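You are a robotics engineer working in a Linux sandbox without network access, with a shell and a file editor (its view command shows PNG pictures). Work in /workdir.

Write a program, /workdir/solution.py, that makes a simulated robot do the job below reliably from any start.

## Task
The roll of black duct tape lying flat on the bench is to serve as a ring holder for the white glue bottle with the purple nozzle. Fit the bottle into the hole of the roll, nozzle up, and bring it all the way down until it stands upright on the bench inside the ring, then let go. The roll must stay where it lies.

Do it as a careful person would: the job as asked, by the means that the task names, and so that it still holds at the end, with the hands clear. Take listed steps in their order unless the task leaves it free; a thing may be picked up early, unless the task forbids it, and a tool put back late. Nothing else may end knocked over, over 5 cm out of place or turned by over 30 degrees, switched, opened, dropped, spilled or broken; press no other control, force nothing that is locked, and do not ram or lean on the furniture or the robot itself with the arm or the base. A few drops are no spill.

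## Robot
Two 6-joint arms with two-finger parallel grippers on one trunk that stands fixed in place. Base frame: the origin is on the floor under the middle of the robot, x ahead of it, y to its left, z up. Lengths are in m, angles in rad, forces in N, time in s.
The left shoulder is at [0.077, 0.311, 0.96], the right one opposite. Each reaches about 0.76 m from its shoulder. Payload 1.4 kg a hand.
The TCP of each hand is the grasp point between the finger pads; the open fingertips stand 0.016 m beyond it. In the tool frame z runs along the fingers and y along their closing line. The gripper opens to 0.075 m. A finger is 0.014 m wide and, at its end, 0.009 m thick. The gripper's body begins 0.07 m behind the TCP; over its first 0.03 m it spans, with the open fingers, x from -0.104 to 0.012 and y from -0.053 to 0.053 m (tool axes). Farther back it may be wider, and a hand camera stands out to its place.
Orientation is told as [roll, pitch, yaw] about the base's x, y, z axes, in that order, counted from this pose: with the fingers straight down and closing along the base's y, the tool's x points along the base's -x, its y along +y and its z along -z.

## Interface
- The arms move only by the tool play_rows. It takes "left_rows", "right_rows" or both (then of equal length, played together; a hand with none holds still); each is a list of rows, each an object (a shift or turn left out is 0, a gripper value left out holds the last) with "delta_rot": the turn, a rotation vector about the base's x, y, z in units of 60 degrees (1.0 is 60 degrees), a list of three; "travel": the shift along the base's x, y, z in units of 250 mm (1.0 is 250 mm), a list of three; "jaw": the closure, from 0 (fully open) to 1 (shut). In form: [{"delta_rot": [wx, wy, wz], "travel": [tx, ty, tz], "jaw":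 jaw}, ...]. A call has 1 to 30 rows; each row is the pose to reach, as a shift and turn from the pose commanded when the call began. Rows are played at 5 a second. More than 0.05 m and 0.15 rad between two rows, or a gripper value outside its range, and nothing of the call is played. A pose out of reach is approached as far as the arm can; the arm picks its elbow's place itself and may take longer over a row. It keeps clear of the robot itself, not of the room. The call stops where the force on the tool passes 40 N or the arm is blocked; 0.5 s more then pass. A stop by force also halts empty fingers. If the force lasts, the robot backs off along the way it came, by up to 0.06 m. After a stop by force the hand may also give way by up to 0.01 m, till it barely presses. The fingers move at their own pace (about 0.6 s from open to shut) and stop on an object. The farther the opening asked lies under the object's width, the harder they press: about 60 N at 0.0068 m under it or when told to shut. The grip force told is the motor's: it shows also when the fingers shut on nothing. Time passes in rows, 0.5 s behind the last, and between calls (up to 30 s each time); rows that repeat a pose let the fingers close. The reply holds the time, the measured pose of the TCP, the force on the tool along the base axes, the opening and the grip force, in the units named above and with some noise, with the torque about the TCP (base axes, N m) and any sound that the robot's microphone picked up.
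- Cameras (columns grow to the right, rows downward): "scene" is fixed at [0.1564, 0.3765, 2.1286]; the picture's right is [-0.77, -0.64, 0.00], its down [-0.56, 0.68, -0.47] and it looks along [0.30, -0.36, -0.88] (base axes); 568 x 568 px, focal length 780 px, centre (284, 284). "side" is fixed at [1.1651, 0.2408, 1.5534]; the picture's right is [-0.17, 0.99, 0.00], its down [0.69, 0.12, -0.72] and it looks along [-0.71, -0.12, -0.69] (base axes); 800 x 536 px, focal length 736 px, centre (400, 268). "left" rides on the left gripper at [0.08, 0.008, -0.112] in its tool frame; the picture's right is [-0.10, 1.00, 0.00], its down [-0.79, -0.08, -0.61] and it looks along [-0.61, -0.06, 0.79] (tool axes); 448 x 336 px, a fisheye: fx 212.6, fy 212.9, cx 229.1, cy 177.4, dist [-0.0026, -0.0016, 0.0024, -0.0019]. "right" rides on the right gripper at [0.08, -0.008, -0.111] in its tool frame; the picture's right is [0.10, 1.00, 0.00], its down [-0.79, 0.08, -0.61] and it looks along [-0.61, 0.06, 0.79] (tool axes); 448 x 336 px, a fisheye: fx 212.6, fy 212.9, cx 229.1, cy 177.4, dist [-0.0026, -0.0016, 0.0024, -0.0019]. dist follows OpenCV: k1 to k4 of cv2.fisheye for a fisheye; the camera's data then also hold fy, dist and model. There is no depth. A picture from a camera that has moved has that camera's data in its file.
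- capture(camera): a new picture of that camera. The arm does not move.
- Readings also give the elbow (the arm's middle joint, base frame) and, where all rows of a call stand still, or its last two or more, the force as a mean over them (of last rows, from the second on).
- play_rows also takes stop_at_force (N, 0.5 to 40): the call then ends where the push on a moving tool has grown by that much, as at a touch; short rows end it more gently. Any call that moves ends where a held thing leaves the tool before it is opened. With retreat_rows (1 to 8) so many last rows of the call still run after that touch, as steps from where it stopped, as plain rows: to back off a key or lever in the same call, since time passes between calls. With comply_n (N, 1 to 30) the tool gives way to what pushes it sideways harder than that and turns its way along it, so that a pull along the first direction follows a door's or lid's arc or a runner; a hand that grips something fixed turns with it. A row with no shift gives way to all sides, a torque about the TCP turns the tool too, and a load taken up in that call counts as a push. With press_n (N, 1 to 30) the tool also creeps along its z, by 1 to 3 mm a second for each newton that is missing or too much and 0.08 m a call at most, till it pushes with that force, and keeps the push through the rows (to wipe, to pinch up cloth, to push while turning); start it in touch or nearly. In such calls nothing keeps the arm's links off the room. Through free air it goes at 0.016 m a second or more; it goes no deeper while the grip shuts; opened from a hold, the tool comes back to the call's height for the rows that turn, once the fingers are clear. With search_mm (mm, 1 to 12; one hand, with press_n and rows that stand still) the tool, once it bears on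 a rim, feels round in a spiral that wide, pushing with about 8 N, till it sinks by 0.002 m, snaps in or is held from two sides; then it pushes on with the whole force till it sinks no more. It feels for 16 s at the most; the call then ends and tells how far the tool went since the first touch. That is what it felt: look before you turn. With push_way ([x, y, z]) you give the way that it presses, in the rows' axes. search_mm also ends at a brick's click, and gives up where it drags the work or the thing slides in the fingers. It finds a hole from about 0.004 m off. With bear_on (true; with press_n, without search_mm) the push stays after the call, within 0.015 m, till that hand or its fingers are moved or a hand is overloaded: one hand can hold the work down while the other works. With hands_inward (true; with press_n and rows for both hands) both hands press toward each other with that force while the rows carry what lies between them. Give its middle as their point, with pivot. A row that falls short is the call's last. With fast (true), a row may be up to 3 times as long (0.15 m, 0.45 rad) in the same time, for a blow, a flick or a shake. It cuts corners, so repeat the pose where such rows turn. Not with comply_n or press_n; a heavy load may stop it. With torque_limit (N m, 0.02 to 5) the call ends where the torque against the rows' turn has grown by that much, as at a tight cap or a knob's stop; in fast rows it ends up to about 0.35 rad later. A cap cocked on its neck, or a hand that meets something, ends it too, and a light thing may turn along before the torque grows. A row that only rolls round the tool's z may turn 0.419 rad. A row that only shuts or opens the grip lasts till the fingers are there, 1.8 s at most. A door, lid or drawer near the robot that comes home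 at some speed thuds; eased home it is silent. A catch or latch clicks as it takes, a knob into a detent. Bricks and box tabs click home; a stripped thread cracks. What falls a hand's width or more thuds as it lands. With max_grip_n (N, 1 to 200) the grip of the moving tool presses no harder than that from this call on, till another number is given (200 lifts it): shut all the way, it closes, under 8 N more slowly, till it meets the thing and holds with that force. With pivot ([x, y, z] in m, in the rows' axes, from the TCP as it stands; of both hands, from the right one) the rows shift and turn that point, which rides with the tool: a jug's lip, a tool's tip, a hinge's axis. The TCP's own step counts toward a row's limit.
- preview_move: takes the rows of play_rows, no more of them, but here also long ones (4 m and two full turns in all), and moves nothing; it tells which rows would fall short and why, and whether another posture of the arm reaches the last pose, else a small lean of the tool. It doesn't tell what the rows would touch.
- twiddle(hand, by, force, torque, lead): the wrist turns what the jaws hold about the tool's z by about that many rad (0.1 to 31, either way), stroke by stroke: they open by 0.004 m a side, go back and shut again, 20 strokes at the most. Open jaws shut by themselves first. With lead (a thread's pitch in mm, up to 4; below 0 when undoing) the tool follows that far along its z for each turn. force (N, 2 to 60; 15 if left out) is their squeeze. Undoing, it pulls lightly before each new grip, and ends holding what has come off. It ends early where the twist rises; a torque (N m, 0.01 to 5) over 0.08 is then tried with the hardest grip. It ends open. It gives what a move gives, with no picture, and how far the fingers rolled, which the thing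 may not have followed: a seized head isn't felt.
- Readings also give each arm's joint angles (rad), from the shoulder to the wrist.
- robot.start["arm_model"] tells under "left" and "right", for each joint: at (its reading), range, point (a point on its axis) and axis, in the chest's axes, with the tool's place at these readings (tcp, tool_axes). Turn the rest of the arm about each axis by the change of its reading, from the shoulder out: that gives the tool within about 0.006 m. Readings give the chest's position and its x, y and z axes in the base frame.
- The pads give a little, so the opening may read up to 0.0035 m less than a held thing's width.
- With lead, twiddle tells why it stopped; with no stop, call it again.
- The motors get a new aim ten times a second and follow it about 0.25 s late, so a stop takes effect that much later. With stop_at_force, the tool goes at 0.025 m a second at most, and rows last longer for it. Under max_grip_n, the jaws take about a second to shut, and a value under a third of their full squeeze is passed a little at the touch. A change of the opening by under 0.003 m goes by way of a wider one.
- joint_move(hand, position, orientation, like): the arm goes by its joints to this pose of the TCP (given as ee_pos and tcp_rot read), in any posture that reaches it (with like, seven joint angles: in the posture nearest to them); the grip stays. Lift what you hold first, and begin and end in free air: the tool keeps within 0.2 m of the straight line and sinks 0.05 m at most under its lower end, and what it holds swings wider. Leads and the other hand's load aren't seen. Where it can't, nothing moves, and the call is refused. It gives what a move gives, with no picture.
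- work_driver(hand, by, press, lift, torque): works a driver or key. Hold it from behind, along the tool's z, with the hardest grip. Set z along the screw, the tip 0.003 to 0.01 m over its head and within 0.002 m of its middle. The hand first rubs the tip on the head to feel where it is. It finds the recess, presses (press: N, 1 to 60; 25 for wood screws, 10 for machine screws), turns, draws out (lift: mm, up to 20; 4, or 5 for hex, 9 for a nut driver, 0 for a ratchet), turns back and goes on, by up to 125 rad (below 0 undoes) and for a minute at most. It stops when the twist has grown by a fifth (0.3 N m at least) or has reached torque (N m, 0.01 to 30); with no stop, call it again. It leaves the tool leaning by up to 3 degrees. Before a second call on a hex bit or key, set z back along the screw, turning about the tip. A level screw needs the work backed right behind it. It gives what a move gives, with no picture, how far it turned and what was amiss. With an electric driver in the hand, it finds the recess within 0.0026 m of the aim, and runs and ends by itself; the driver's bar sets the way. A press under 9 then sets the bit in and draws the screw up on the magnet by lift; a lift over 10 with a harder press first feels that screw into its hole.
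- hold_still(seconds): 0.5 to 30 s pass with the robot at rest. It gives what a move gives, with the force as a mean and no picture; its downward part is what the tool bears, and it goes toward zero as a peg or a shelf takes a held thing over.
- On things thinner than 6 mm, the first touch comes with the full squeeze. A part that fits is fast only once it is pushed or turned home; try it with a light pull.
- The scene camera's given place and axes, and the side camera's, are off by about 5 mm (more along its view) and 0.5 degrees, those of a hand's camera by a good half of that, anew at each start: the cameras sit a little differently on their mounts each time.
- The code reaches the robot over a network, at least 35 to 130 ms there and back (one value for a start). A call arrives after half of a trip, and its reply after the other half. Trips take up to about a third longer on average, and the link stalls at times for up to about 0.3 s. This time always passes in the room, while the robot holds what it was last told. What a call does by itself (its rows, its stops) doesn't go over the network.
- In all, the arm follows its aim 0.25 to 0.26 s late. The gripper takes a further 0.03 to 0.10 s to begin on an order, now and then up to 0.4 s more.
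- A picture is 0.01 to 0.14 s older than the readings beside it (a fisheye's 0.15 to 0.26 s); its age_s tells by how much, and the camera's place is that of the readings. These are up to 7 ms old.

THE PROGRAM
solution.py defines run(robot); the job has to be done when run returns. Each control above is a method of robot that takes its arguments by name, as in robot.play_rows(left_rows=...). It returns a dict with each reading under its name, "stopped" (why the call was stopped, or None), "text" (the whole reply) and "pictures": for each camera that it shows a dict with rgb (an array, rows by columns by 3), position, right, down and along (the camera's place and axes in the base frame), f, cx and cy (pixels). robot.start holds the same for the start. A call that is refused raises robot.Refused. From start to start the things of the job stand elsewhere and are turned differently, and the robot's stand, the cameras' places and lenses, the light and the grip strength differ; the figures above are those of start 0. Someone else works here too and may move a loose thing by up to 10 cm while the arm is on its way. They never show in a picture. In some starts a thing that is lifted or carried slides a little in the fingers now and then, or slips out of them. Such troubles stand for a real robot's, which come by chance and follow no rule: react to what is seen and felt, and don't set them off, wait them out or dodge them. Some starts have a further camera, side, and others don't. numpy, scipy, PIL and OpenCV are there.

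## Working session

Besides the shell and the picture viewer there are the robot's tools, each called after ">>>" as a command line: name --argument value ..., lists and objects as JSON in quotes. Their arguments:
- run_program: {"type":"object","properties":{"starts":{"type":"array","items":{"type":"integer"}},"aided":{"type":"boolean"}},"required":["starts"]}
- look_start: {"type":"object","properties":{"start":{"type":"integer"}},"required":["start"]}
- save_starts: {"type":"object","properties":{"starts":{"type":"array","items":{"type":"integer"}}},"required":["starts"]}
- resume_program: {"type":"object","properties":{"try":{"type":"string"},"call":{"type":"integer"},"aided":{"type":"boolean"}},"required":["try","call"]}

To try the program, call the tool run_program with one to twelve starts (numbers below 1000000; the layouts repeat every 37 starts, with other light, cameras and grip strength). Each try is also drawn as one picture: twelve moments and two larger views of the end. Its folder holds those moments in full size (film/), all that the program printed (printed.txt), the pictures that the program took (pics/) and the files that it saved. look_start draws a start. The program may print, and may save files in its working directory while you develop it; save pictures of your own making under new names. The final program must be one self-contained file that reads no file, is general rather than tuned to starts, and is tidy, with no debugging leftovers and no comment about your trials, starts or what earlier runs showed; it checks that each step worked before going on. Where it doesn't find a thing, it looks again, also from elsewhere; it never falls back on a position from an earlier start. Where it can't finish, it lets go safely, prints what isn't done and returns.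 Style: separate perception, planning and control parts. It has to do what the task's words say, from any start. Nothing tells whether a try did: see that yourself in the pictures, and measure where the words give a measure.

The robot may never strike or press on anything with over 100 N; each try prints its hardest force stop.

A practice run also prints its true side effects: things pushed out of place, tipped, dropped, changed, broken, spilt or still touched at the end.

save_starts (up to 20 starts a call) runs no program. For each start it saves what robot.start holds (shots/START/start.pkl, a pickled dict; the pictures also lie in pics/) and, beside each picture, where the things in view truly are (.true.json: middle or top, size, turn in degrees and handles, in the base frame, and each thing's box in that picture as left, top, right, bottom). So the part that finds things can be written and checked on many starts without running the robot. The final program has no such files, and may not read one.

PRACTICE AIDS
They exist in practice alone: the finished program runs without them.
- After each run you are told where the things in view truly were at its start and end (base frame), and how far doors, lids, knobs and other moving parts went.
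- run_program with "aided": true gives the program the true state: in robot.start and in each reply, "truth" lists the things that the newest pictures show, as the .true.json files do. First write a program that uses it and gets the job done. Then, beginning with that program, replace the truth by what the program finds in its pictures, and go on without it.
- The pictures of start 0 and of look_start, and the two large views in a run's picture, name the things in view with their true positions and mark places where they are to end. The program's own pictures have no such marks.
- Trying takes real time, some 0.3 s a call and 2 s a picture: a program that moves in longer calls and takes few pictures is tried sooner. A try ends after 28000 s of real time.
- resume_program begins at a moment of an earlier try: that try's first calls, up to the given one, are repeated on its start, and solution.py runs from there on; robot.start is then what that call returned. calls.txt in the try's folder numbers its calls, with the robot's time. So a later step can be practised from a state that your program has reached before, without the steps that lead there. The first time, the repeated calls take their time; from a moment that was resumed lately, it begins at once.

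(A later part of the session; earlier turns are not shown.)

```bash
cd /workdir && cat src/g_arm.py src/h_job.py src/z_debug.py
```

```text
# ----------------------------------------------------------------------------
# Control: one arm
# ----------------------------------------------------------------------------

# Of each joint: N m per rad that it gives way, and the rad by which friction holds it back.
STIFFNESS = np.array([80.0, 80.0, 1.0, 80.0, 11.5, 11.5, 11.5])
FRICTION = np.array([0.004, 0.017, 0.0, 0.011, 0.010, 0.005, 0.004])
BOTTLE_WEIGHT, GRIP_FORCE = 3.05, 40
ROWS_PER_CALL = 30


class Arm:
    """Moves a hand along straight lines, aiming past the goal by what the soft joints lose."""

    def __init__(self, robot, side, hand):
        self.robot, self.side, self.hand = robot, side, hand
        self.chain = Chain(robot.start, side)
        self.joints = self.aim = self.chain.home
        self.aim_is_known = True
        self.load = 0.0

    @property
    def opening(self):
        return self.hand.shape.opening

    def send(self, control, aim, **arguments):
        """Calls a control of the robot that leaves the motors at this aim, and takes its readings."""
        try:
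            reply = control(**arguments)
        except self.robot.Refused as refusal:
            raise Setback(f"the {self.side} arm refused a move: {refusal}") from refusal
        self.hand.follow(tool_reading(reply, self.side))
        self.hand.shape.opening = reply[self.side + "_opening"]
        rough = np.array(reply[self.side + "_joint angles"])
        exact = self.chain.inverse(self.hand.carrier.pose, rough)
        self.joints, self.aim = rough if exact is None else exact, aim
        if reply["stopped"]:
            self.aim, self.aim_is_known = self.joints, False
            raise Setback(reply["stopped"])

    def play(self, aims, jaw=None, **options):
        """Sends joint aims as rows, each a shift and turn from the last aim of the call before."""
        for first in range(0, len(aims), ROWS_PER_CALL):
            part, origin, rows = aims[first:first + ROWS_PER_CALL], self.chain.forward(self.aim), []
            for aim in part:
                step = self.chain.forward(aim).minus(origin)
                rows.append({"travel": (step[:3] / 0.25).tolist(), "delta_rot": (step[3:] / (np.pi / 3)).tolist()})
                if jaw is not None:
                    rows[-1]["jaw"] = jaw
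            self.send(self.robot.play_rows, part[-1], **{self.side + "_rows": rows}, **options)

    def anchor(self):
        """After a stop the motors' aim is only roughly known: sets it to where the empty hand is."""
        if not self.aim_is_known:
            reading = self.hand.carrier.pose
            self.send(self.robot.joint_move, self.joints, hand=self.side, position=reading.p.tolist(),
                      orientation=tool_angles(reading), like=self.joints.tolist())
            self.aim_is_known = True

    def sag(self, joints):
        tool, points, axes = self.chain.links(joints)
        return -self.load * np.cross(axes, tool.p - points)[:, 2] / STIFFNESS

    def move(self, *goals, stride=0.012):
        """Takes the true hand through the goals, a stride at most in each row.

        The last row drops the lead against friction, so that the hand does not creep on.
        """
        way = way_through([self.hand.pose, *goals], stride)[1:]
        joints, aims = self.joints, [self.aim]
        for pose in way:
            ahead = self.chain.inverse(self.hand.reading_for(pose), joints)
            if ahead is None:
                raise Setback(f"the {self.side} arm cannot reach that far")
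            turning = np.sign(ahead - joints) * (np.abs(ahead - joints) > 0.002 / len(way))
            aim = ahead - self.sag(ahead) + turning * FRICTION
            rows = steps_between(self.chain.forward(aims[-1]), self.chain.forward(aim), 0.04)
            aims.extend(np.linspace(aims[-1], aim, len(rows) + 1)[1:])
            joints = ahead
        self.play([*aims[1:], aims[-1], joints - self.sag(joints)])

    def bear(self, load):
        """From the next move on, allows for this weight in the hand."""
        self.load = load
        self.hand.doubt = min(1.0, self.hand.doubt + 0.15)

    def shut(self):
        self.play([self.aim] * 4, jaw=1.0, max_grip_n=GRIP_FORCE)

    def open(self):
        self.play([self.aim] * 3, jaw=0.0)


# ----------------------------------------------------------------------------
# Control: the job
# ----------------------------------------------------------------------------

ATTEMPTS = 14
GRIP_WIDTHS = {BODY_GRIP: (0.037, 0.054), CAP_GRIP: (0.025, 0.033)}
SHUT, OPEN = 0.004, 0.070
SMALL_SLIDE, LONG_SLIDE = 0.018, 0.12
HOVER_HEIGHT, ENTERED_HEIGHT = ROLL.HEIGHT + 0.010, ROLL.HEIGHT - 0.016


class Slip(Setback):
    """The bottle did not stay in the fingers as it was gripped."""


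class Job:
    def __init__(self, robot):
        self.world = World(robot)
        self.planner = Planner(robot.start, self.world)
        self.arms = {side: Arm(robot, side, self.world.hands[side]) for side in SIDES}
        self.bottle, self.roll = self.world.things
        self.worker = None
        self.grip_width = 0.0
        self.safe_place = None

    def run(self):
        for _ in range(ATTEMPTS):
            try:
                self.find_things()
                self.bring_bottle_into_ring()
                self.rest()
            except Setback as setback:
                print("Setback:", setback)
                self.let_go()
            else:
                print("Done: the bottle stands upright on the bench inside the roll.")
                return
        print("Not done: the bottle does not stand inside the roll.")

    def find_things(self):
        if self.world.survey(self.world.fixed_cameras):
            return
        for outlook in (self.planner.rest_pose, self.planner.overlook_pose):
            for side in SIDES:
                self.travel(side, outlook(side))
            if self.world.survey([*self.world.fixed_cameras, *SIDES]):
                return
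        raise Setback("no camera shows both the roll and the bottle standing")

    def bring_bottle_into_ring(self):
        for _ in range(3):
            if self.world.bottle_is_in_ring():
                return
            transfer = self.planner.next_transfer()
            try:
                self.do_transfer(transfer)
            except Setback as setback:
                if not isinstance(setback, Slip):
                    self.planner.failures.append(transfer)
                raise
        if not self.world.bottle_is_in_ring():
            raise Setback("the bottle is still outside the ring")

    def do_transfer(self, transfer):
        watcher, foot = other(transfer.side), self.bottle.pose.p
        carrying = self.planner.carrying_poses(transfer, foot)
        self.travel(watcher, self.planner.watch_pose(watcher, transfer.approach(self.bottle.pose) + carrying))
        self.pick_up(transfer)
        if self.planner.goes_into_ring(transfer):
            self.carry_low(self.planner.beside_roll(on_bench(self.bottle.pose.p)), transfer.last_heading)
            self.watch_closely(watcher, carrying[1:])
            self.insert()
            self.set_down(self.roll.pose.p)
        else:
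            self.carry_low(transfer.place, transfer.last_heading)
            self.set_down(transfer.place)
        self.world.look(SMALL_SLIDE)
        if not self.world.bottle_stands():
            raise Setback("the bottle has not come down on the bench")
        self.release()
        self.world.look(slide=0.0)
        if not self.world.bottle_stands():
            raise Setback("the bottle does not stand upright after letting go")
        self.bottle.pose = upright(on_bench(self.bottle.pose.p), self.bottle.pose.yaw)

    def travel(self, side, goal):
        self.arms[side].anchor()
        self.arms[side].move(*self.planner.route(side, goal), stride=0.035)

    def watch_closely(self, side, working_poses):
        pose, roll = self.planner.watch_pose(side, working_poses), self.roll.pose.p
        if distance(pose.p, roll) < distance(self.world.hands[side].pose.p, roll) - 0.05:
            self.travel(side, pose)
            self.world.look(SMALL_SLIDE)

    def pick_up(self, transfer):
        """Closes in on the bottle, looking at each stage, grips it and lifts it a little."""
        self.travel(transfer.side, transfer.approach(self.bottle.pose)[0])
        arm = self.worker = self.arms[transfer.side]
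        planned = self.bottle.pose
        for stage in (1, 2, 2):
            self.world.look()
            change = self.bottle.pose.minus(planned)
            if np.linalg.norm(change[:3]) > 0.025 or abs(change[5]) > 0.3:
                raise Setback("the bottle does not stand as it did when the grip was planned")
            goal = transfer.approach(self.bottle.pose)[stage]
            if np.linalg.norm(goal.p - arm.hand.pose.p) > 0.003:
                arm.move(goal)
        self.safe_place = self.bottle.pose.p
        arm.shut()
        narrowest, widest = GRIP_WIDTHS[transfer.height]
        if not narrowest < arm.opening < widest:
            raise Setback(f"the fingers closed to {arm.opening:.3f} m, which does not fit the grip")
        if transfer.height == BODY_GRIP:
            squared = wrap(arm.hand.pose.heading - self.bottle.pose.yaw, np.pi)
            self.bottle.pose = self.bottle.pose.moved(turn=0.5 * squared * UP)
        self.bottle.ride_on(arm.hand)
        self.grip_width = arm.opening
        arm.bear(BOTTLE_WEIGHT)
        self.carry(self.holding(self.bottle.pose.p + CARRY_HEIGHT * UP), stride=0.004)
        self.world.look(SMALL_SLIDE)

    def holding(self, foot, heading=None):
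        """The pose of the working hand that holds the bottle upright with its foot there."""
        turn = 0.0 if heading is None else wrap(heading - self.worker.hand.pose.heading)
        return upright(foot, self.bottle.pose.yaw + turn) @ self.bottle.local.inverse()

    def carry(self, *poses, stride=0.01):
        """Moves the hand with the bottle, and feels whether it still holds it as before."""
        try:
            self.worker.move(*poses, stride=stride)
        finally:
            if abs(self.worker.opening - self.grip_width) > 0.0025:
                raise Slip(f"the grip closed from {self.grip_width:.3f} m to {self.worker.opening:.3f} m")

    def carry_low(self, place, heading):
        """Carries the bottle just above the bench in short moves, looking on the way."""
        start, first_heading = self.bottle.pose.p, self.worker.hand.pose.heading
        legs = 1 + int(distance(start, place) / 0.08)
        for share in np.arange(1, legs + 1) / legs:
            self.safe_place = on_bench(start + share * (place - start))
            goal = self.holding(self.safe_place + CARRY_HEIGHT * UP,
                                first_heading + share * wrap(heading - first_heading))
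            for pose in steps_between(self.worker.hand.pose, goal, 0.028):
                self.carry(pose)
            self.world.look(SMALL_SLIDE)

    def insert(self):
        """Raises the bottle over the rim, centres it on the hole and lowers it in."""
        self.carry(self.holding(self.safe_place + HOP_HEIGHT * UP), stride=0.012)
        self.world.look(SMALL_SLIDE)
        way = [self.holding(self.safe_place + HOP_HEIGHT * UP)] if self.bottle.pose.p[2] < BENCH + HOVER_HEIGHT else []
        for tolerance in (0.003, 0.004, 0.005, 0.006):
            way += [self.holding(self.roll.pose.p + height * UP) for height in (HOP_HEIGHT, HOVER_HEIGHT)]
            self.carry(*way, stride=0.012)
            self.world.look(SMALL_SLIDE)
            if self.world.misfit() < tolerance:
                break
            way = []
        else:
            raise Setback("the bottle does not come to hang over the middle of the hole")
        for height in (ENTERED_HEIGHT, CARRY_HEIGHT):
            self.carry(self.holding(self.roll.pose.p + height * UP), stride=0.008)
            self.world.look(SMALL_SLIDE)
            if self.bottle.pose.p[2] > BENCH + ROLL.HEIGHT - 0.005:
                raise Setback("the bottle has not gone into the hole")

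    def set_down(self, place):
        """Lets the bench take the bottle's weight; the soft arm sinks on as long as it does not."""
        arm = self.worker
        self.carry(self.holding(on_bench(place) + 0.004 * UP), stride=0.006)
        for _ in range(4):
            hanging = arm.hand.pose
            arm.bear(0.0)
            arm.move(hanging.moved(-0.005 * UP), stride=0.002)
            sunk = hanging.p[2] - arm.hand.pose.p[2]
            if sunk < 0.014:
                return
            arm.bear(BOTTLE_WEIGHT)
            arm.move(hanging.moved((0.004 - sunk) * UP))
        raise Setback("the bottle finds nothing to stand on")

    def unload(self):
        """Takes the pull for the bottle's weight off the arm."""
        if self.worker.load:
            self.worker.bear(0.0)
            self.worker.move(self.worker.hand.pose)

    def release(self):
        """Opens the fingers and draws the hand back."""
        arm = self.worker
        self.bottle.ride_on(None)
        arm.open()
        if arm.opening < OPEN:
            raise Setback("the fingers have not opened")
        arm.anchor()
        arm.move(backed(arm.hand.pose, *RETREAT))
        self.worker = None

    def let_go(self):
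        """After a setback: puts a held bottle down where it can stand, and clears the hands."""
        if self.bottle.carrier and self.worker.opening > SHUT:
            attempt(lambda: self.world.look(LONG_SLIDE))
            attempt(self.put_down_safely)
        for _ in range(3):
            if self.worker:
                attempt(self.unload)
                attempt(self.release)
        if not self.worker or self.worker.opening > OPEN:
            self.worker = None
            attempt(self.rest)

    def put_down_safely(self):
        """Takes a bottle that hangs or leans in the fingers upright over free bench, or into the hole."""
        self.grip_width, foot = self.worker.opening, self.bottle.pose.p
        if self.world.bottle_stands():
            return
        if self.world.off_centre() < 0.012 and foot[2] < BENCH + ROLL.HEIGHT - 0.005:
            foot = self.roll.pose.p
        elif self.world.off_centre() < BESIDE_ROLL - 0.012 and foot[2] > BENCH + 0.5 * ROLL.HEIGHT:
            height = max(foot[2] - BENCH, HOP_HEIGHT)
            self.carry(*[self.holding(on_bench(place) + height * UP) for place in (foot, self.safe_place)])
            foot = self.safe_place
        self.set_down(foot)

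    def rest(self):
        for side in SIDES:
            self.travel(side, self.planner.rest_pose(side))


def attempt(step):
    """Does a step of letting go; if it fails, the steps after it still have to be done."""
    try:
        step()
    except Setback as setback:
        print("While letting go:", setback)


def run(robot):
    Job(robot).run()


# ---- debug tail (not part of the final program)
import pickle, time as _time
_D = dict(plays=[], looks=[], truth={}, t=0.0, pics={}, f=None)
def _say(*a):
    print(f"{_D['t']:6.1f}", *a, file=_D['f'], flush=True)
class _Spy:
    def __init__(self, r):
        self.r, self.start, self.Refused = r, r.start, r.Refused; self.note(r.start)
    def note(self, x):
        for t in x.get('truth', []) or []: _D['truth'][t['name']] = t
        _D['t'] = x.get('t', _D['t']); _D['pics'].update(x.get('pictures') or {})
        if 'left_wrist_force' in x: _D['reply'] = x
        if x.get('heard'): _say('HEARD', x['heard'])
        return x
    def __getattr__(self, n):
        return lambda **k: self.note(getattr(self.r, n)(**k))
def _state(w):
    P = lambda p: (p.p, p.R)
    return dict(hands={s: (P(h.carrier.pose), P(h.local), P(h.mount), h.doubt, h.shape.opening) for s, h in w.hands.items()},
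                bottle=P(w.bottle.pose), roll=P(w.roll.pose), held=[s for s, h in w.hands.items() if w.bottle.carrier is h])
def _tr():
    b, r = _D['truth'].get('glue bottle'), _D['truth'].get('duct tape roll')
    return b, r
_look, _confirm = World.look, World.confirm
def _c(self, views):
    ag = []
    for v in views:
        for t in self.things:
            s = Edges(v, t, self.scenery).support(); ag.append(f"{s.sum() / (len(s) + 10):.2f}/{len(s)}")
    b, r = _tr(); e = ''
    if b and r:
        c = self.bottle.pose.apply(0.0875 * UP) - self.roll.pose.apply(0.025 * UP)
        e = f"err {np.round(1000 * (c - (np.array(b['centre']) - r['centre'])), 1)} yaw {np.degrees(wrap(self.bottle.pose.yaw - np.radians(b['yaw']))):.0f} tilt {np.degrees(self.bottle.pose.tilt):.1f}/{b['tilt']}"
    ch = ''
    for s, h in self.hands.items():
        d = h.local.minus(Pose(*_D['before']['hands'][s][1])); ch += f" {s[0]}:d{h.doubt:.2f} {1000 * np.linalg.norm(d[:3]):.1f}mm {np.degrees(np.linalg.norm(d[3:])):.1f}"
    _say(f"look{len(_D['looks'])}", ' '.join(ag), 'off', np.round(1000 * (self.bottle.pose.p - self.roll.pose.p), 1), e, ch)
    _confirm(self, views)
def _l(self, *a, **k):
    _D['before'] = _state(self)
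    try:
        return _look(self, *a, **k)
    finally:
        _D['looks'].append(dict(before=_D['before'], after=_state(self), args=(a, k), pics={s: _D['pics'][s] for s in SIDES}, truth=_tr(), t=_D['t']))
World.look, World.confirm = _l, _c
def _wrap(name):
    f = getattr(Job, name)
    def g(self, *a, **k):
        x = ''
        if name == 'do_transfer':
            T = a[0]; x = f"{T.side} h{T.height} dip{np.degrees(T.dip):.0f} {np.degrees(T.heading):.0f}>{np.degrees(T.last_heading):.0f}"
            print(x)
        _say(name, x)
        try:
            return f(self, *a, **k)
        except Setback as e:
            _say(' !', name, e); raise
        finally:
            b, r = _tr()
            if name in ('pick_up', 'set_down', 'release', 'put_down_safely', 'find_things') and b and r: _say('   true', b['centre'], b['yaw'], b['tilt'], r['centre'], 'op', [a.opening for a in self.arms.values()])
    setattr(Job, name, g)
for _n in ('find_things', 'do_transfer', 'pick_up', 'insert', 'set_down', 'release', 'let_go', 'put_down_safely'): _wrap(_n)
_play = Arm.play
def _p(self, aims, jaw=None, **o):
    j0, a0 = self.joints.copy(), np.array(self.aim)
    try:
        return _play(self, aims, jaw, **o)
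    finally:
        r = _D['reply']
        _D['plays'].append(dict(t=_D['t'], side=self.side, j0=j0, a0=a0, aims=np.array(aims), j=self.joints.copy(), load=self.load, turning=np.sign(np.array(aims[-2]) - aims[-1]) if len(aims) > 1 else 0 * self.joints, known=self.aim_is_known, tr=_tr(), hand=self.hand.pose.p,
            jaw=jaw, opening=self.opening, F=r[self.side + '_wrist_force'], T=r[self.side + '_ft_torque'], stopped=r['stopped'], text=r['text'], raw=r[self.side + '_joint angles'], ff=r[self.side + '_finger_force']))
Arm.play = _p
def run(robot):
    np.set_printoptions(suppress=True)
    _D['f'] = open('trace.txt', 'w')
    spy = _Spy(robot)
    if NO_SIDE: spy.start = dict(robot.start, pictures={k: v for k, v in robot.start['pictures'].items() if k != 'side'})
    try:
        Job(spy).run()
    finally:
        pickle.dump(_D['looks'], open('looks.pkl', 'wb')); pickle.dump((_D['plays'], {k: v for k, v in robot.start.items() if k != 'pictures'}), open('plays.pkl', 'wb'))
NO_SIDE = True
```

```bash
cd /workdir && ls && ls runs 2>/dev/null | tail -30; cat pl.py; cat seq.py; cat rep.py
```

```text
an1.py
an2.py
an3.py
an4.py
an5.py
base.py
build.sh
cal0.py
cal1.py
cal_ims.pkl
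cal_poses.pkl
dbg.py
exp1.py
exp2.py
exp3.py
exp4.py
mont.py
old
pics
pl.py
reach.py
rep.py
runs
seq.py
shots
show.py
solution.py
src
start0
summ.py
t_find.py
t_find2.py
t_plan.py
tune1.py
v
007_start18
007_start2
007_start22
007_start9
008_start1
008_start24
008_start26
008_start27
009_start0
009_start13
009_start14
009_start17
009_start21
009_start22
009_start3
009_start4
009_start6
009_start9
010_start0
010_start13
010_start9
011_start0
012_start0
012_start1
012_start13
012_start21
012_start22
012_start3
012_start6
012_start9
import sys,pickle,numpy as np
np.set_printoptions(suppress=True,linewidth=200,precision=3)
exec(open('src/a_geom.py').read())
run=sys.argv[1]; t0,t1=map(float,sys.argv[2:4]); mode=sys.argv[4] if len(sys.argv)>4 else ''
P,S=pickle.load(open(f'runs/{run}/plays.pkl','rb'))
C={s:Chain(S,s) for s in('left','right')}
I=[0,1,3,4,5,6]
tp=0
for p in P:
    dt=p['t']-tp; tp=p['t']
    if not t0<=p['t']<=t1: continue
    if mode=='L' and not p['load']: continue
    if mode=='S' and not p['stopped']: continue
    c=C[p['side']]; a=p['aims'][-1]; T=c.forward(p['j']); d=T.minus(c.forward(a)); pk=max(np.linalg.norm(T.p-c.forward(x).p) for x in p['aims'][-3:]); pr=max(np.linalg.norm(T.minus(c.forward(x))[3:]) for x in p['aims'][-3:])
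    b,r=p['tr']; 
    print(f"{p['t']:6.1f} {dt:.1f} {p['side'][0]} n{len(p['aims'])} L{p['load']:.0f} op{1000*p['opening']:.0f}",(1000*T.p).round().astype(int),'j-aim',(1000*(p['j']-a))[I].round().astype(int),''.join('-0+'[int(x)+1] for x in p['turning'][I]),f"dz{1000*d[2]:.0f} pk{1000*pk:.0f}/{1000*pr:.0f} sp{1000*c.spare_reach(p['j']):.0f}",'b',*[round(1000*x) for x in b['centre']],b['tilt'],'r',*[round(1000*x) for x in r['centre'][:2]],(p['stopped'] or '')[11:60])
# sequential offline replay of logged looks with the current estimator
import os; os.environ['OMP_NUM_THREADS']=os.environ['OPENBLAS_NUM_THREADS']='1'
import sys,glob,rep
from rep import *
from multiprocessing import Pool
cv2.setNumThreads(1)
def one(a):
    run,patch=a
    if patch: exec(patch,G)
    Ls=looks(run); out=[]; prev=None
    for i,L in enumerate(Ls):
        W=world(L)
        if prev:
            Wp,Lp=prev; A=world(Lp,'after')
            held=W.bottle.carrier
            for s in SIDES: W.hands[s].local=Wp.hands[s].local
            if np.linalg.norm(A.roll.pose.p-W.roll.pose.p)<1e-6:
                W.roll.pose=Wp.roll.pose
                if held and A.bottle.carrier: W.bottle.local=Wp.bottle.local
                else: W.bottle.pose=Pose(*L['before']['bottle'])@(A.bottle.pose.inverse()@Wp.bottle.pose)
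        ok=True
        try: W.look(*L['args'][0],**L['args'][1])
        except Setback as e: ok=False
        prev=(W,L); b,r=L['truth']
        if not(b and r): continue
        c=W.bottle.pose.apply(0.0875*UP)-W.roll.pose.apply(0.025*UP); e=1000*(c-(np.array(b['centre'])-r['centre']))
        views=[W.view(s) for s in SIDES]; ag=[]
        for v in views:
            for t in W.things:
                s=Edges(v,t,W.scenery).support(); ag.append((s.sum()/(len(s)+10),len(s)))
        out.append(dict(run=run,i=i,ok=ok,held=L['before']['held'],op=[L['before']['hands'][s][4] for s in SIDES],d=1000*distance(np.array(b['centre']),np.array(r['centre'])),z=1000*b['centre'][2]-887,e=e,dt=np.degrees(W.bottle.pose.tilt)-b['tilt'],tilt=b['tilt'],ag=ag,off=1000*W.off_centre(),stands=W.bottle_stands()))
    return out
def report(R,verbose=True):
    for name,f in (('free',lambda r:not r['held']),('held far',lambda r:r['held'] and r['d']>20),('over',lambda r:r['held'] and r['d']<=20 and r['z']>50),('inside',lambda r:r['held'] and r['d']<=20 and r['z']<=50),('final',lambda r:not r['held'] and r['d']<20)):
        S=[r for r in R if f(r)]; O=[r for r in S if r['ok']]; E=np.array([r['e'] for r in O]); T=np.array([r['dt'] for r in O])
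        print(f"{name:9s} n{len(S)} fail{len(S)-len(O)} xy rms {np.sqrt(np.mean(E[:,0]**2+E[:,1]**2)):.2f} max {np.hypot(E[:,0],E[:,1]).max():.1f} z rms {np.sqrt(np.mean(E[:,2]**2)):.2f} max {np.abs(E[:,2]).max():.1f} tilt rms {np.sqrt(np.mean(T**2)):.2f} max {np.abs(T).max():.1f}")
    if verbose:
        for r in R:
            if not r['ok'] or np.abs(r['e'][2])>3.5 or abs(r['dt'])>2.2 or (r['d']<20 and np.hypot(*r['e'][:2])>2.8):
                print('  ',r['run'],r['i'],r['ok'],r['held'],np.round(r['op'],3),f"d{r['d']:.0f} z{r['z']:.0f}",np.round(r['e'],1),f"dt{r['dt']:.1f}/{r['tilt']}",' '.join(f'{a:.2f}/{n}' for a,n in r['ag']))
def go(runs,patch='',verbose=True):
    with Pool(2) as p: R=sum(p.map(one,[(r,patch) for r in runs],1),[])
    report(R,verbose); return R
def runs_of(*pats): return [os.path.basename(r) for p in pats for r in sorted(glob.glob('runs/'+p))]
if __name__=='__main__':
    pickle.dump(go(runs_of(*sys.argv[1:])),open('v/seq.pkl','wb'))
from dbg import *
import sys,time
G=load_src('a_geom','b_shapes','c_fit','d_find','e_world'); globals().update(G)
S0=pickle.load(open('shots/0/start.pkl','rb'))
class Fake:
    start=S0
    def __init__(s,pics): s.pics=pics
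    def capture(s,camera): return {'pictures':{camera:s.pics[camera]}}
def world(L,which='before'):
    W=World(Fake(L['pics'])); st=L[which]
    for s,(rd,loc,mount,doubt,op) in st['hands'].items():
        h=W.hands[s]; h.carrier.pose=Pose(*rd); h.local=Pose(*loc); h.mount=Pose(*mount); h.doubt=doubt; h.shape.opening=op
    W.bottle.pose=Pose(*st['bottle']); W.roll.pose=Pose(*st['roll'])
    if st['held']: W.bottle.ride_on(W.hands[st['held'][0]])
    return W
def looks(run): return pickle.load(open(f'runs/{run}/looks.pkl','rb'))
def overlay(W,label='',size=(400,380),crop=True):
    out=[]
    for s in SIDES:
        v=W.view(s); out.append(draw(v,[Edges(v,t,W.scenery) for t in W.things],3,size,pad=15 if crop else 500,label=label+s[0]))
    return out
if __name__=='__main__':
    ims=[]
    for a in sys.argv[1:]:
        run,idx=a.split(':'); L=looks(run)
        for i in idx.split(','): ims+=overlay(world(L[int(i)],'after'),f'{run[9:]}.{i}')
    montage(ims,4,'v/a.png')
```

```bash
cd /workdir && cat runs/012_start0/printed.txt | head -60; cat runs/012_start0/trace.txt | cut -c1-190 | head -90; python pl.py 012_start0 0 90 | cut -c1-200
```

```text
left h0.141 dip15 10>-44
right h0.084 dip20 27>19
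Setback: stopped in row 7 (right hand): the arm was blocked; the commanded pose is now the measured one
right h0.084 dip20 27>19
Setback: the grip closed from 0.041 m to 0.004 m
right h0.084 dip20 27>19
Setback: the grip closed from 0.042 m to 0.029 m
right h0.084 dip20 27>19
Setback: stopped in row 11 (right hand): the arm was blocked; the commanded pose is now the measured one
While letting go: the bottle finds nothing to stand on
right h0.141 dip5 26>19
Setback: the grip closed from 0.029 m to 0.000 m
right h0.141 dip5 25>19
Setback: stopped in row 6 (right hand): the arm was blocked; the commanded pose is now the measured one
right h0.141 dip5 25>19
Setback: stopped in row 7 (right hand): the arm was blocked; the commanded pose is now the measured one
right h0.141 dip5 25>19
Setback: stopped in row 7 (right hand): the arm was blocked; the commanded pose is now the measured one
right h0.141 dip5 25>19
Setback: stopped in row 4 (right hand): the arm was blocked; the commanded pose is now the measured one
right h0.084 dip20 25>19
Done: the bottle stands upright on the bench inside the roll.
   0.0 find_things 
   0.0    true [0.666, 0.082, 0.887] 83.0 0 [0.706, -0.068, 0.825] op [0.0748, 0.0751]
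   0.0 do_transfer left h0.141 dip15 10>-44
   7.8 pick_up 
  11.9 look0 0.48/119 0.34/179 0.57/84 0.57/221 off [-40.5 149.    0. ] err [-0.5 -0.9  0.5] yaw -0 tilt 0.0/0  l:d1.00 21.7mm 4.5 r:d1.00 18.3mm 4.9
  16.9 look1 0.56/271 0.69/118 0.56/84 0.57/215 off [-40.  151.3   0.1] err [-0.   1.4  0.6] yaw 1 tilt 0.1/0  l:d0.44 5.6mm 1.5 r:d0.10 0.3mm 0.1
  20.9 look2 0.52/273 0.69/78 0.56/85 0.55/211 off [-40.1 150.9  -0.3] err [-0.1  1.   0.2] yaw 0 tilt 0.0/0  l:d0.34 2.3mm 0.5 r:d0.10 0.1mm 0.0
  28.5 look3 0.54/260 0.68/64 0.56/79 0.55/218 off [-39.9 150.1  11.9] err [ 0.4  0.3 -0.6] yaw 1 tilt 0.2/0  l:d0.31 2.3mm 0.8 r:d0.10 0.2mm 0.1
  28.5    true [0.666, 0.082, 0.9] 83.0 0 [0.706, -0.068, 0.825] op [0.0291, 0.0751]
  48.3 look4 0.57/263 0.60/66 0.59/100 0.54/212 off [-14.3  97.2  15.8] err [-0.1  0.4 -0.8] yaw -0 tilt 3.1/3  l:d0.94 8.8mm 3.4 r:d0.10 0.2mm 0.1
  48.3 set_down 
  53.0    true [0.679, 0.027, 0.888] 29.0 0 [0.706, -0.068, 0.825] op [0.0291, 0.0751]
  53.0 look5 0.55/258 0.63/62 0.59/103 0.54/210 off [-27.2  96.   -0.7] err [ 0.   1.1 -1.2] yaw -1 tilt 0.1/0  l:d0.35 1.4mm 0.6 r:d0.10 0.1mm 0.0
  53.0 release 
  59.2    true [0.679, 0.026, 0.887] 29.0 0 [0.706, -0.068, 0.825] op [0.0747, 0.0751]
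  59.2 look6 0.53/210 0.66/54 0.58/112 0.54/209 off [-27.2  95.2  -0.4] err [-0.3  1.3  0.1] yaw -0 tilt 0.1/0  l:d0.44 1.8mm 0.6 r:d0.10 0.1mm 0.0
  59.2 do_transfer right h0.084 dip20 27>19
  64.5 pick_up 
  66.5 look7 0.40/159 0.64/52 0.50/212 0.76/139 off [-27.2  94.4  -0.1] err [-0.2  0.3  0.4] yaw 0 tilt 0.0/0  l:d0.79 7.3mm 1.1 r:d0.88 16.9mm 3.9
  71.0 look8 0.39/160 0.58/25 0.52/267 0.70/120 off [-27.3  94.7  -0.3] err [-0.2  0.7  0.2] yaw 1 tilt 0.0/0  l:d0.10 0.1mm 0.1 r:d0.35 3.1mm 0.2
  74.8 look9 0.35/80 0.61/43 0.53/265 0.67/96 off [-27.4  93.8  -0.7] err [-0.3 -0.2 -0.2] yaw -1 tilt 0.0/0  l:d0.10 0.1mm 0.0 r:d0.33 3.0mm 1.1
  82.5  ! pick_up stopped in row 7 (right hand): the arm was blocked; the commanded pose is now the measured one
  82.5    true [0.677, 0.022, 0.888] 29.0 2 [0.706, -0.068, 0.825] op [0.0747, 0.0408]
  82.5  ! do_transfer stopped in row 7 (right hand): the arm was blocked; the commanded pose is now the measured one
  82.5 let_go 
  82.5 look10 0.32/114 0.59/39 0.51/236 0.68/97 off [-32.2  89.2   1.3] err [ 0.6 -0.1  0.7] yaw -0 tilt 2.5/2  l:d0.10 0.2mm 0.0 r:d0.32 0.5mm 0.9
  82.5 put_down_safely 
  82.5    true [0.677, 0.022, 0.888] 29.0 2 [0.706, -0.068, 0.825] op [0.0747, 0.0408]
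  87.3 release 
  92.6    true [0.675, 0.021, 0.887] 29.0 0 [0.706, -0.068, 0.825] op [0.0747, 0.0748]
  99.7 find_things 
  99.7    true [0.675, 0.021, 0.887] 29.0 0 [0.706, -0.068, 0.825] op [0.0747, 0.0748]
  99.7 do_transfer right h0.084 dip20 27>19
 107.3 pick_up 
 111.0 look11 0.42/132 0.63/56 0.53/211 0.74/116 off [-32.8  89.5   0. ] err [-1.7  0.4  0.5] yaw 1 tilt 0.0/0  l:d1.00 9.1mm 1.8 r:d1.00 3.0mm 0.9
 116.2 look12 0.39/119 0.56/30 0.52/261 0.63/120 off [-33.3  89.3  -0.1] err [-2.3  0.3  0.4] yaw 0 tilt 0.0/0  l:d0.10 0.1mm 0.1 r:d0.36 0.5mm 0.9
 120.0 look13 0.36/70 0.64/55 0.50/272 0.65/95 off [-33.   88.9  -0.7] err [-2.  -0.1 -0.2] yaw 0 tilt 0.0/0  l:d0.10 0.1mm 0.1 r:d0.33 1.3mm 0.8
 125.7 look14 0.38/72 0.63/54 0.46/246 0.70/115 off [-31.8  89.1  10. ] err [-1.  -0.5  0.5] yaw -0 tilt 0.7/1  l:d0.10 0.3mm 0.1 r:d0.30 3.2mm 0.9
 125.7    true [0.676, 0.021, 0.897] 29.0 1 [0.706, -0.068, 0.825] op [0.0747, 0.0408]
 130.6 look15 0.39/70 0.59/46 0.47/244 0.71/113 off [-26.4  89.3  16.1] err [-1.9 -0.4  0.6] yaw -0 tilt 1.3/1  l:d0.10 0.3mm 0.1 r:d0.23 2.8mm 1.1
 130.6 insert 
 134.3  ! insert the grip closed from 0.041 m to 0.004 m
 134.3  ! do_transfer the grip closed from 0.041 m to 0.004 m
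 134.3 let_go 
 134.3 look16 0.45/123 0.65/59 0.38/125 0.00/0 off [-30.2  93.    0.5] err [-1.3  0.1  1. ] yaw 1 tilt 0.7/0  l:d0.10 0.1mm 0.1 r:d0.45 2.7mm 1.1
 134.3 put_down_safely 
 134.3    true [0.676, 0.025, 0.887] 20.0 0 [0.706, -0.068, 0.825] op [0.0747, 0.0045]
 138.8 release 
 144.5    true [0.676, 0.025, 0.887] 20.0 0 [0.706, -0.068, 0.825] op [0.0747, 0.0752]
 151.3 find_things 
 151.3    true [0.676, 0.025, 0.887] 20.0 0 [0.706, -0.068, 0.825] op [0.0747, 0.0752]
 151.3 do_transfer right h0.084 dip20 27>19
 158.5 pick_up 
 162.2 look17 0.42/131 0.65/54 0.56/211 0.72/123 off [-31.6  92.8   0. ] err [-1.6 -0.2  0.5] yaw 0 tilt 0.0/0  l:d1.00 3.0mm 0.7 r:d1.00 4.0mm 1.8
 167.5 look18 0.41/125 0.56/31 0.53/267 0.69/124 off [-31.6  93.   -0. ] err [-1.6 -0.   0.5] yaw 1 tilt 0.0/0  l:d0.10 0.1mm 0.1 r:d0.37 2.6mm 0.5
 171.2 look19 0.38/63 0.64/50 0.52/262 0.67/95 off [-31.7  92.5  -0.1] err [-1.6 -0.5  0.4] yaw 0 tilt 0.0/0  l:d0.10 0.2mm 0.0 r:d0.33 1.0mm 0.3
 178.1  ! pick_up the grip closed from 0.042 m to 0.029 m
 178.1    true [0.676, 0.022, 0.888] 25.0 0 [0.706, -0.068, 0.825] op [0.0747, 0.0291]
 178.1  ! do_transfer the grip closed from 0.042 m to 0.029 m
 178.1 let_go 
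 178.1 look20 0.44/99 0.61/39 0.38/215 0.60/66 off [-32.1  88.8  -1. ] err [-2.4  0.6 -1.5] yaw 0 tilt 1.2/0  l:d0.10 0.2mm 0.1 r:d0.46 5.2mm 1.2
 178.1 put_down_safely 
 178.1    true [0.676, 0.022, 0.888] 25.0 0 [0.706, -0.068, 0.825] op [0.0747, 0.0291]
 182.7 release 
 187.3    true [0.676, 0.022, 0.887] 25.0 0 [0.706, -0.068, 0.825] op [0.0747, 0.0746]
 194.2 find_things 
 194.2    true [0.676, 0.022, 0.887] 25.0 0 [0.706, -0.068, 0.825] op [0.0747, 0.0746]
 194.2 do_transfer right h0.084 dip20 27>19
 201.2 pick_up 
 204.9 look21 0.43/159 0.52/65 0.50/206 0.72/125 off [-31.5  89.8   0.1] err [-1.5 -0.1  0.6] yaw 1 tilt 0.0/0  l:d1.00 10.5mm 2.2 r:d1.00 5.1mm 1.5
 209.9 look22 0.43/160 0.48/24 0.50/267 0.69/124 off [-31.6  90.   -0.1] err [-1.7  0.1  0.4] yaw 1 tilt 0.1/0  l:d0.10 0.1mm 0.1 r:d0.37 1.2mm 0.4
 213.6 look23 0.36/80 0.59/36 0.52/261 0.67/96 off [-32.   89.6  -0.7] err [-2.  -0.4 -0.2] yaw 0 tilt 0.0/0  l:d0.10 0.1mm 0.0 r:d0.33 1.1mm 0.7
 219.9 look24 0.39/106 0.55/48 0.45/245 0.60/116 off [-32.   88.8   8.5] err [-1.5 -0.4  1. ] yaw -0 tilt 0.3/0  l:d0.10 0.2mm 0.1 r:d0.29 3.4mm 0.9
 219.9    true [0.676, 0.021, 0.895] 25.0 0 [0.706, -0.068, 0.825] op [0.0747, 0.0407]
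 224.1 look25 0.43/74 0.50/69 0.46/244 0.70/115 off [-26.5  87.7  16.2] err [-1.6 -0.5  0.7] yaw -1 tilt 0.9/1  l:d0.10 0.2mm 0.1 r:d0.22 2.5mm 0.8
 224.1 insert 
 227.3 look26 0.51/82 0.54/89 0.49/240 0.42/149 off [-28.3  88.5  67. ] err [-1.2 -0.9 -0.5] yaw -0 tilt 0.7/0  l:d0.10 0.6mm 0.1 r:d0.27 2.0mm 0.4
 232.0  ! insert stopped in row 11 (right hand): the arm was blocked; the commanded pose is now the measured one
 232.0  ! do_transfer stopped in row 11 (right hand): the arm was blocked; the commanded pose is now the measured one
 232.0 let_go 
 232.0 look27 0.47/103 0.52/78 0.45/241 0.59/216 off [-13.7   2.4  48.7] err [ 0.5 -1.4 -0.1] yaw 2 tilt 4.0/4  l:d0.10 0.4mm 0.1 r:d0.41 6.0mm 2.9
 232.0 put_down_safely 
 239.3 set_down 
 255.1  ! set_down the bottle finds nothing to stand on
 255.1    true [0.708, 0.034, 0.911] 18.0 17 [0.706, -0.068, 0.825] op [0.0747, 0.0406]
 255.1  ! put_down_safely the bottle finds nothing to stand on
 255.1    true [0.708, 0.034, 0.911] 18.0 17 [0.706, -0.068, 0.825] op [0.0747, 0.0406]
 256.3 release 
 261.6    true [0.731, 0.04, 0.887] 21.0 0 [0.706, -0.068, 0.825] op [0.0747, 0.0749]
 268.6 find_things 
   7.8 7.8 r n12 L0 op75 [ 582 -188  961] j-aim [  0   7 -11   0   2   3] -+---- dz1 pk4/7 sp93 b 666 82 887 0 r 706 -68 
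  11.9 4.1 l n17 L0 op75 [ 549   55 1008] j-aim [-1  5 -3  9 -5  4] ++--+- dz-3 pk4/13 sp131 b 666 82 887 0 r 706 -68 
  16.9 5.0 l n11 L0 op75 [614  78 933] j-aim [ 1  2  2 -9  5  2] -+---- dz-0 pk5/8 sp111 b 666 82 887 0 r 706 -68 
  20.9 4.0 l n9 L0 op75 [688  89 924] j-aim [ 1  1  4  2 -2  0] -+-+-- dz-3 pk6/11 sp52 b 666 82 887 0 r 706 -68 
  23.4 2.5 l n3 L0 op75 [686  89 923] j-aim [-1  2  5 -1 -4  1] +-+-++ dz-4 pk12/24 sp54 b 666 82 887 0 r 706 -68 
  26.5 3.1 l n4 L0 op29 [686  89 923] j-aim [2 3 2 1 0 2] 000000 dz-3 pk3/5 sp54 b 666 82 888 0 r 706 -68 
  28.5 2.0 l n7 L3 op29 [687  89 937] j-aim [ -2  21  21  41 -11   1] 0--+00 dz-30 pk45/101 sp52 b 666 82 900 0 r 706 -68 
  31.5 3.0 l n5 L3 op29 [687  82 935] j-aim [ 2 26 18 47 -8  0] --+--- dz-34 pk43/105 sp56 b 666 75 899 0 r 706 -68 
  33.3 1.8 l n5 L3 op29 [689  77 935] j-aim [ 1 24 21 49 -3  0] --+--- dz-35 pk44/109 sp59 b 668 72 899 1 r 706 -68 
  35.1 1.8 l n5 L3 op29 [691  71 935] j-aim [ 1 28 13 57 -4  3] -0+--- dz-36 pk37/98 sp59 b 671 66 899 1 r 706 -68 
  36.7 1.6 l n5 L3 op29 [693  66 935] j-aim [ 1 27 19 51  2  4] -00--- dz-37 pk41/105 sp60 b 673 62 899 1 r 706 -68 
  38.5 1.8 l n5 L3 op29 [695  59 939] j-aim [ 2 20 20 53  1  1] -+-+-- dz-34 pk35/93 sp59 b 676 56 903 1 r 706 -68 
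  40.1 1.6 l n5 L3 op29 [697  52 941] j-aim [ 4 19 15 57  4  1] -+-+-- dz-33 pk34/92 sp56 b 678 51 906 2 r 706 -68 
  41.7 1.6 l n5 L3 op29 [699  48 940] j-aim [ 1 20 17 58  2 -1] -+-+-- dz-34 pk35/94 sp53 b 680 47 904 2 r 706 -68 
  43.4 1.7 l n5 L3 op29 [700  41 941] j-aim [ 3 19 18 55  4  3] -+-+-- dz-33 pk34/93 sp49 b 683 41 904 2 r 706 -68 
  45.1 1.7 l n5 L3 op29 [701  35 941] j-aim [ 1 19 18 55  1  2] -+-+-- dz-33 pk34/92 sp43 b 685 36 904 2 r 706 -68 
  46.7 1.6 l n5 L3 op29 [702  29 940] j-aim [ 2 20 17 58  3  1] -+-+-- dz-34 pk35/95 sp36 b 687 31 903 3 r 706 -68 
  48.3 1.6 l n5 L3 op29 [704  23 941] j-aim [ 2 20 15 54  9  7] -+-+-- dz-31 pk32/92 sp27 b 689 25 904 3 r 706 -68 
  51.2 2.9 l n5 L3 op29 [696  27 927] j-aim [ 3 28 18 50  9  1] --+--+ dz-37 pk47/111 sp38 b 679 27 890 1 r 706 -68 
  53.0 1.8 l n6 L0 op29 [695  27 924] j-aim [ 1 -7  7 -4  1  2] 0++-00 dz2 pk16/21 sp40 b 679 27 888 0 r 706 -68 
  56.1 3.1 l n3 L0 op75 [695  26 924] j-aim [ 1 -6  6 -3 -2  1] 000000 dz2 pk2/4 sp40 b 679 26 887 0 r 706 -68 
  59.2 3.1 l n12 L0 op75 [614 103 953] j-aim [ 0 -1  9 -8 -4  3] --+--- dz-2 pk9/20 sp127 b 679 26 887 0 r 706 -68 
  64.5 5.3 l n6 L0 op75 [483 127 949] j-aim [ 0 -3  1  4  0 -2] +-+++- dz0 pk4/6 sp161 b 679 26 887 0 r 706 -68 
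  66.5 2.0 r n7 L0 op75 [559 -32 964] j-aim [ 1 -1  0  2  0  3] +++-++ dz0 pk12/17 sp171 b 679 26 887 0 r 706 -68 
  71.0 4.5 r n8 L0 op75 [602  -9 913] j-aim [ 1  3 -1 -2  5  2] -+---+ dz-1 pk4/7 sp138 b 679 26 887 0 r 706 -68 
  74.8 3.8 r n9 L0 op75 [669  28 910] j-aim [-3 -4  7 -5 -6  0] ++-+++ dz1 pk10/19 sp62 b 679 26 887 0 r 706 -68 
  77.3 2.5 r n3 L0 op75 [665  31 905] j-aim [ 0  2  6 -1 -2  1] +0+--- dz-4 pk4/11 sp64 b 679 26 887 0 r 706 -68 
  79.9 2.6 r n4 L0 op41 [666  30 905] j-aim [-1  2  4  3 -6  1] 000000 dz-4 pk4/10 sp63 b 680 23 888 1 r 706 -68 
  82.5 2.6 r n7 L3 op41 [663  29 906] j-aim [ 0 35 21 74  1  0] 0--+00 dz-50 pk65/148 sp62 b 677 22 888 2 r 706 -68 row 7 (right hand): the arm was blocked; the comm
  87.3 4.8 r n3 L0 op41 [663  29 906] j-aim [ 0 -1  0 -1  1  1] 000000 dz1 pk1/3 sp62 b 677 22 888 2 r 706 -68 
  88.7 1.4 r n3 L0 op75 [665  30 909] j-aim [  0   0  -1 -15   0   1] 000000 dz4 pk4/16 sp62 b 675 21 887 0 r 706 -68 
```

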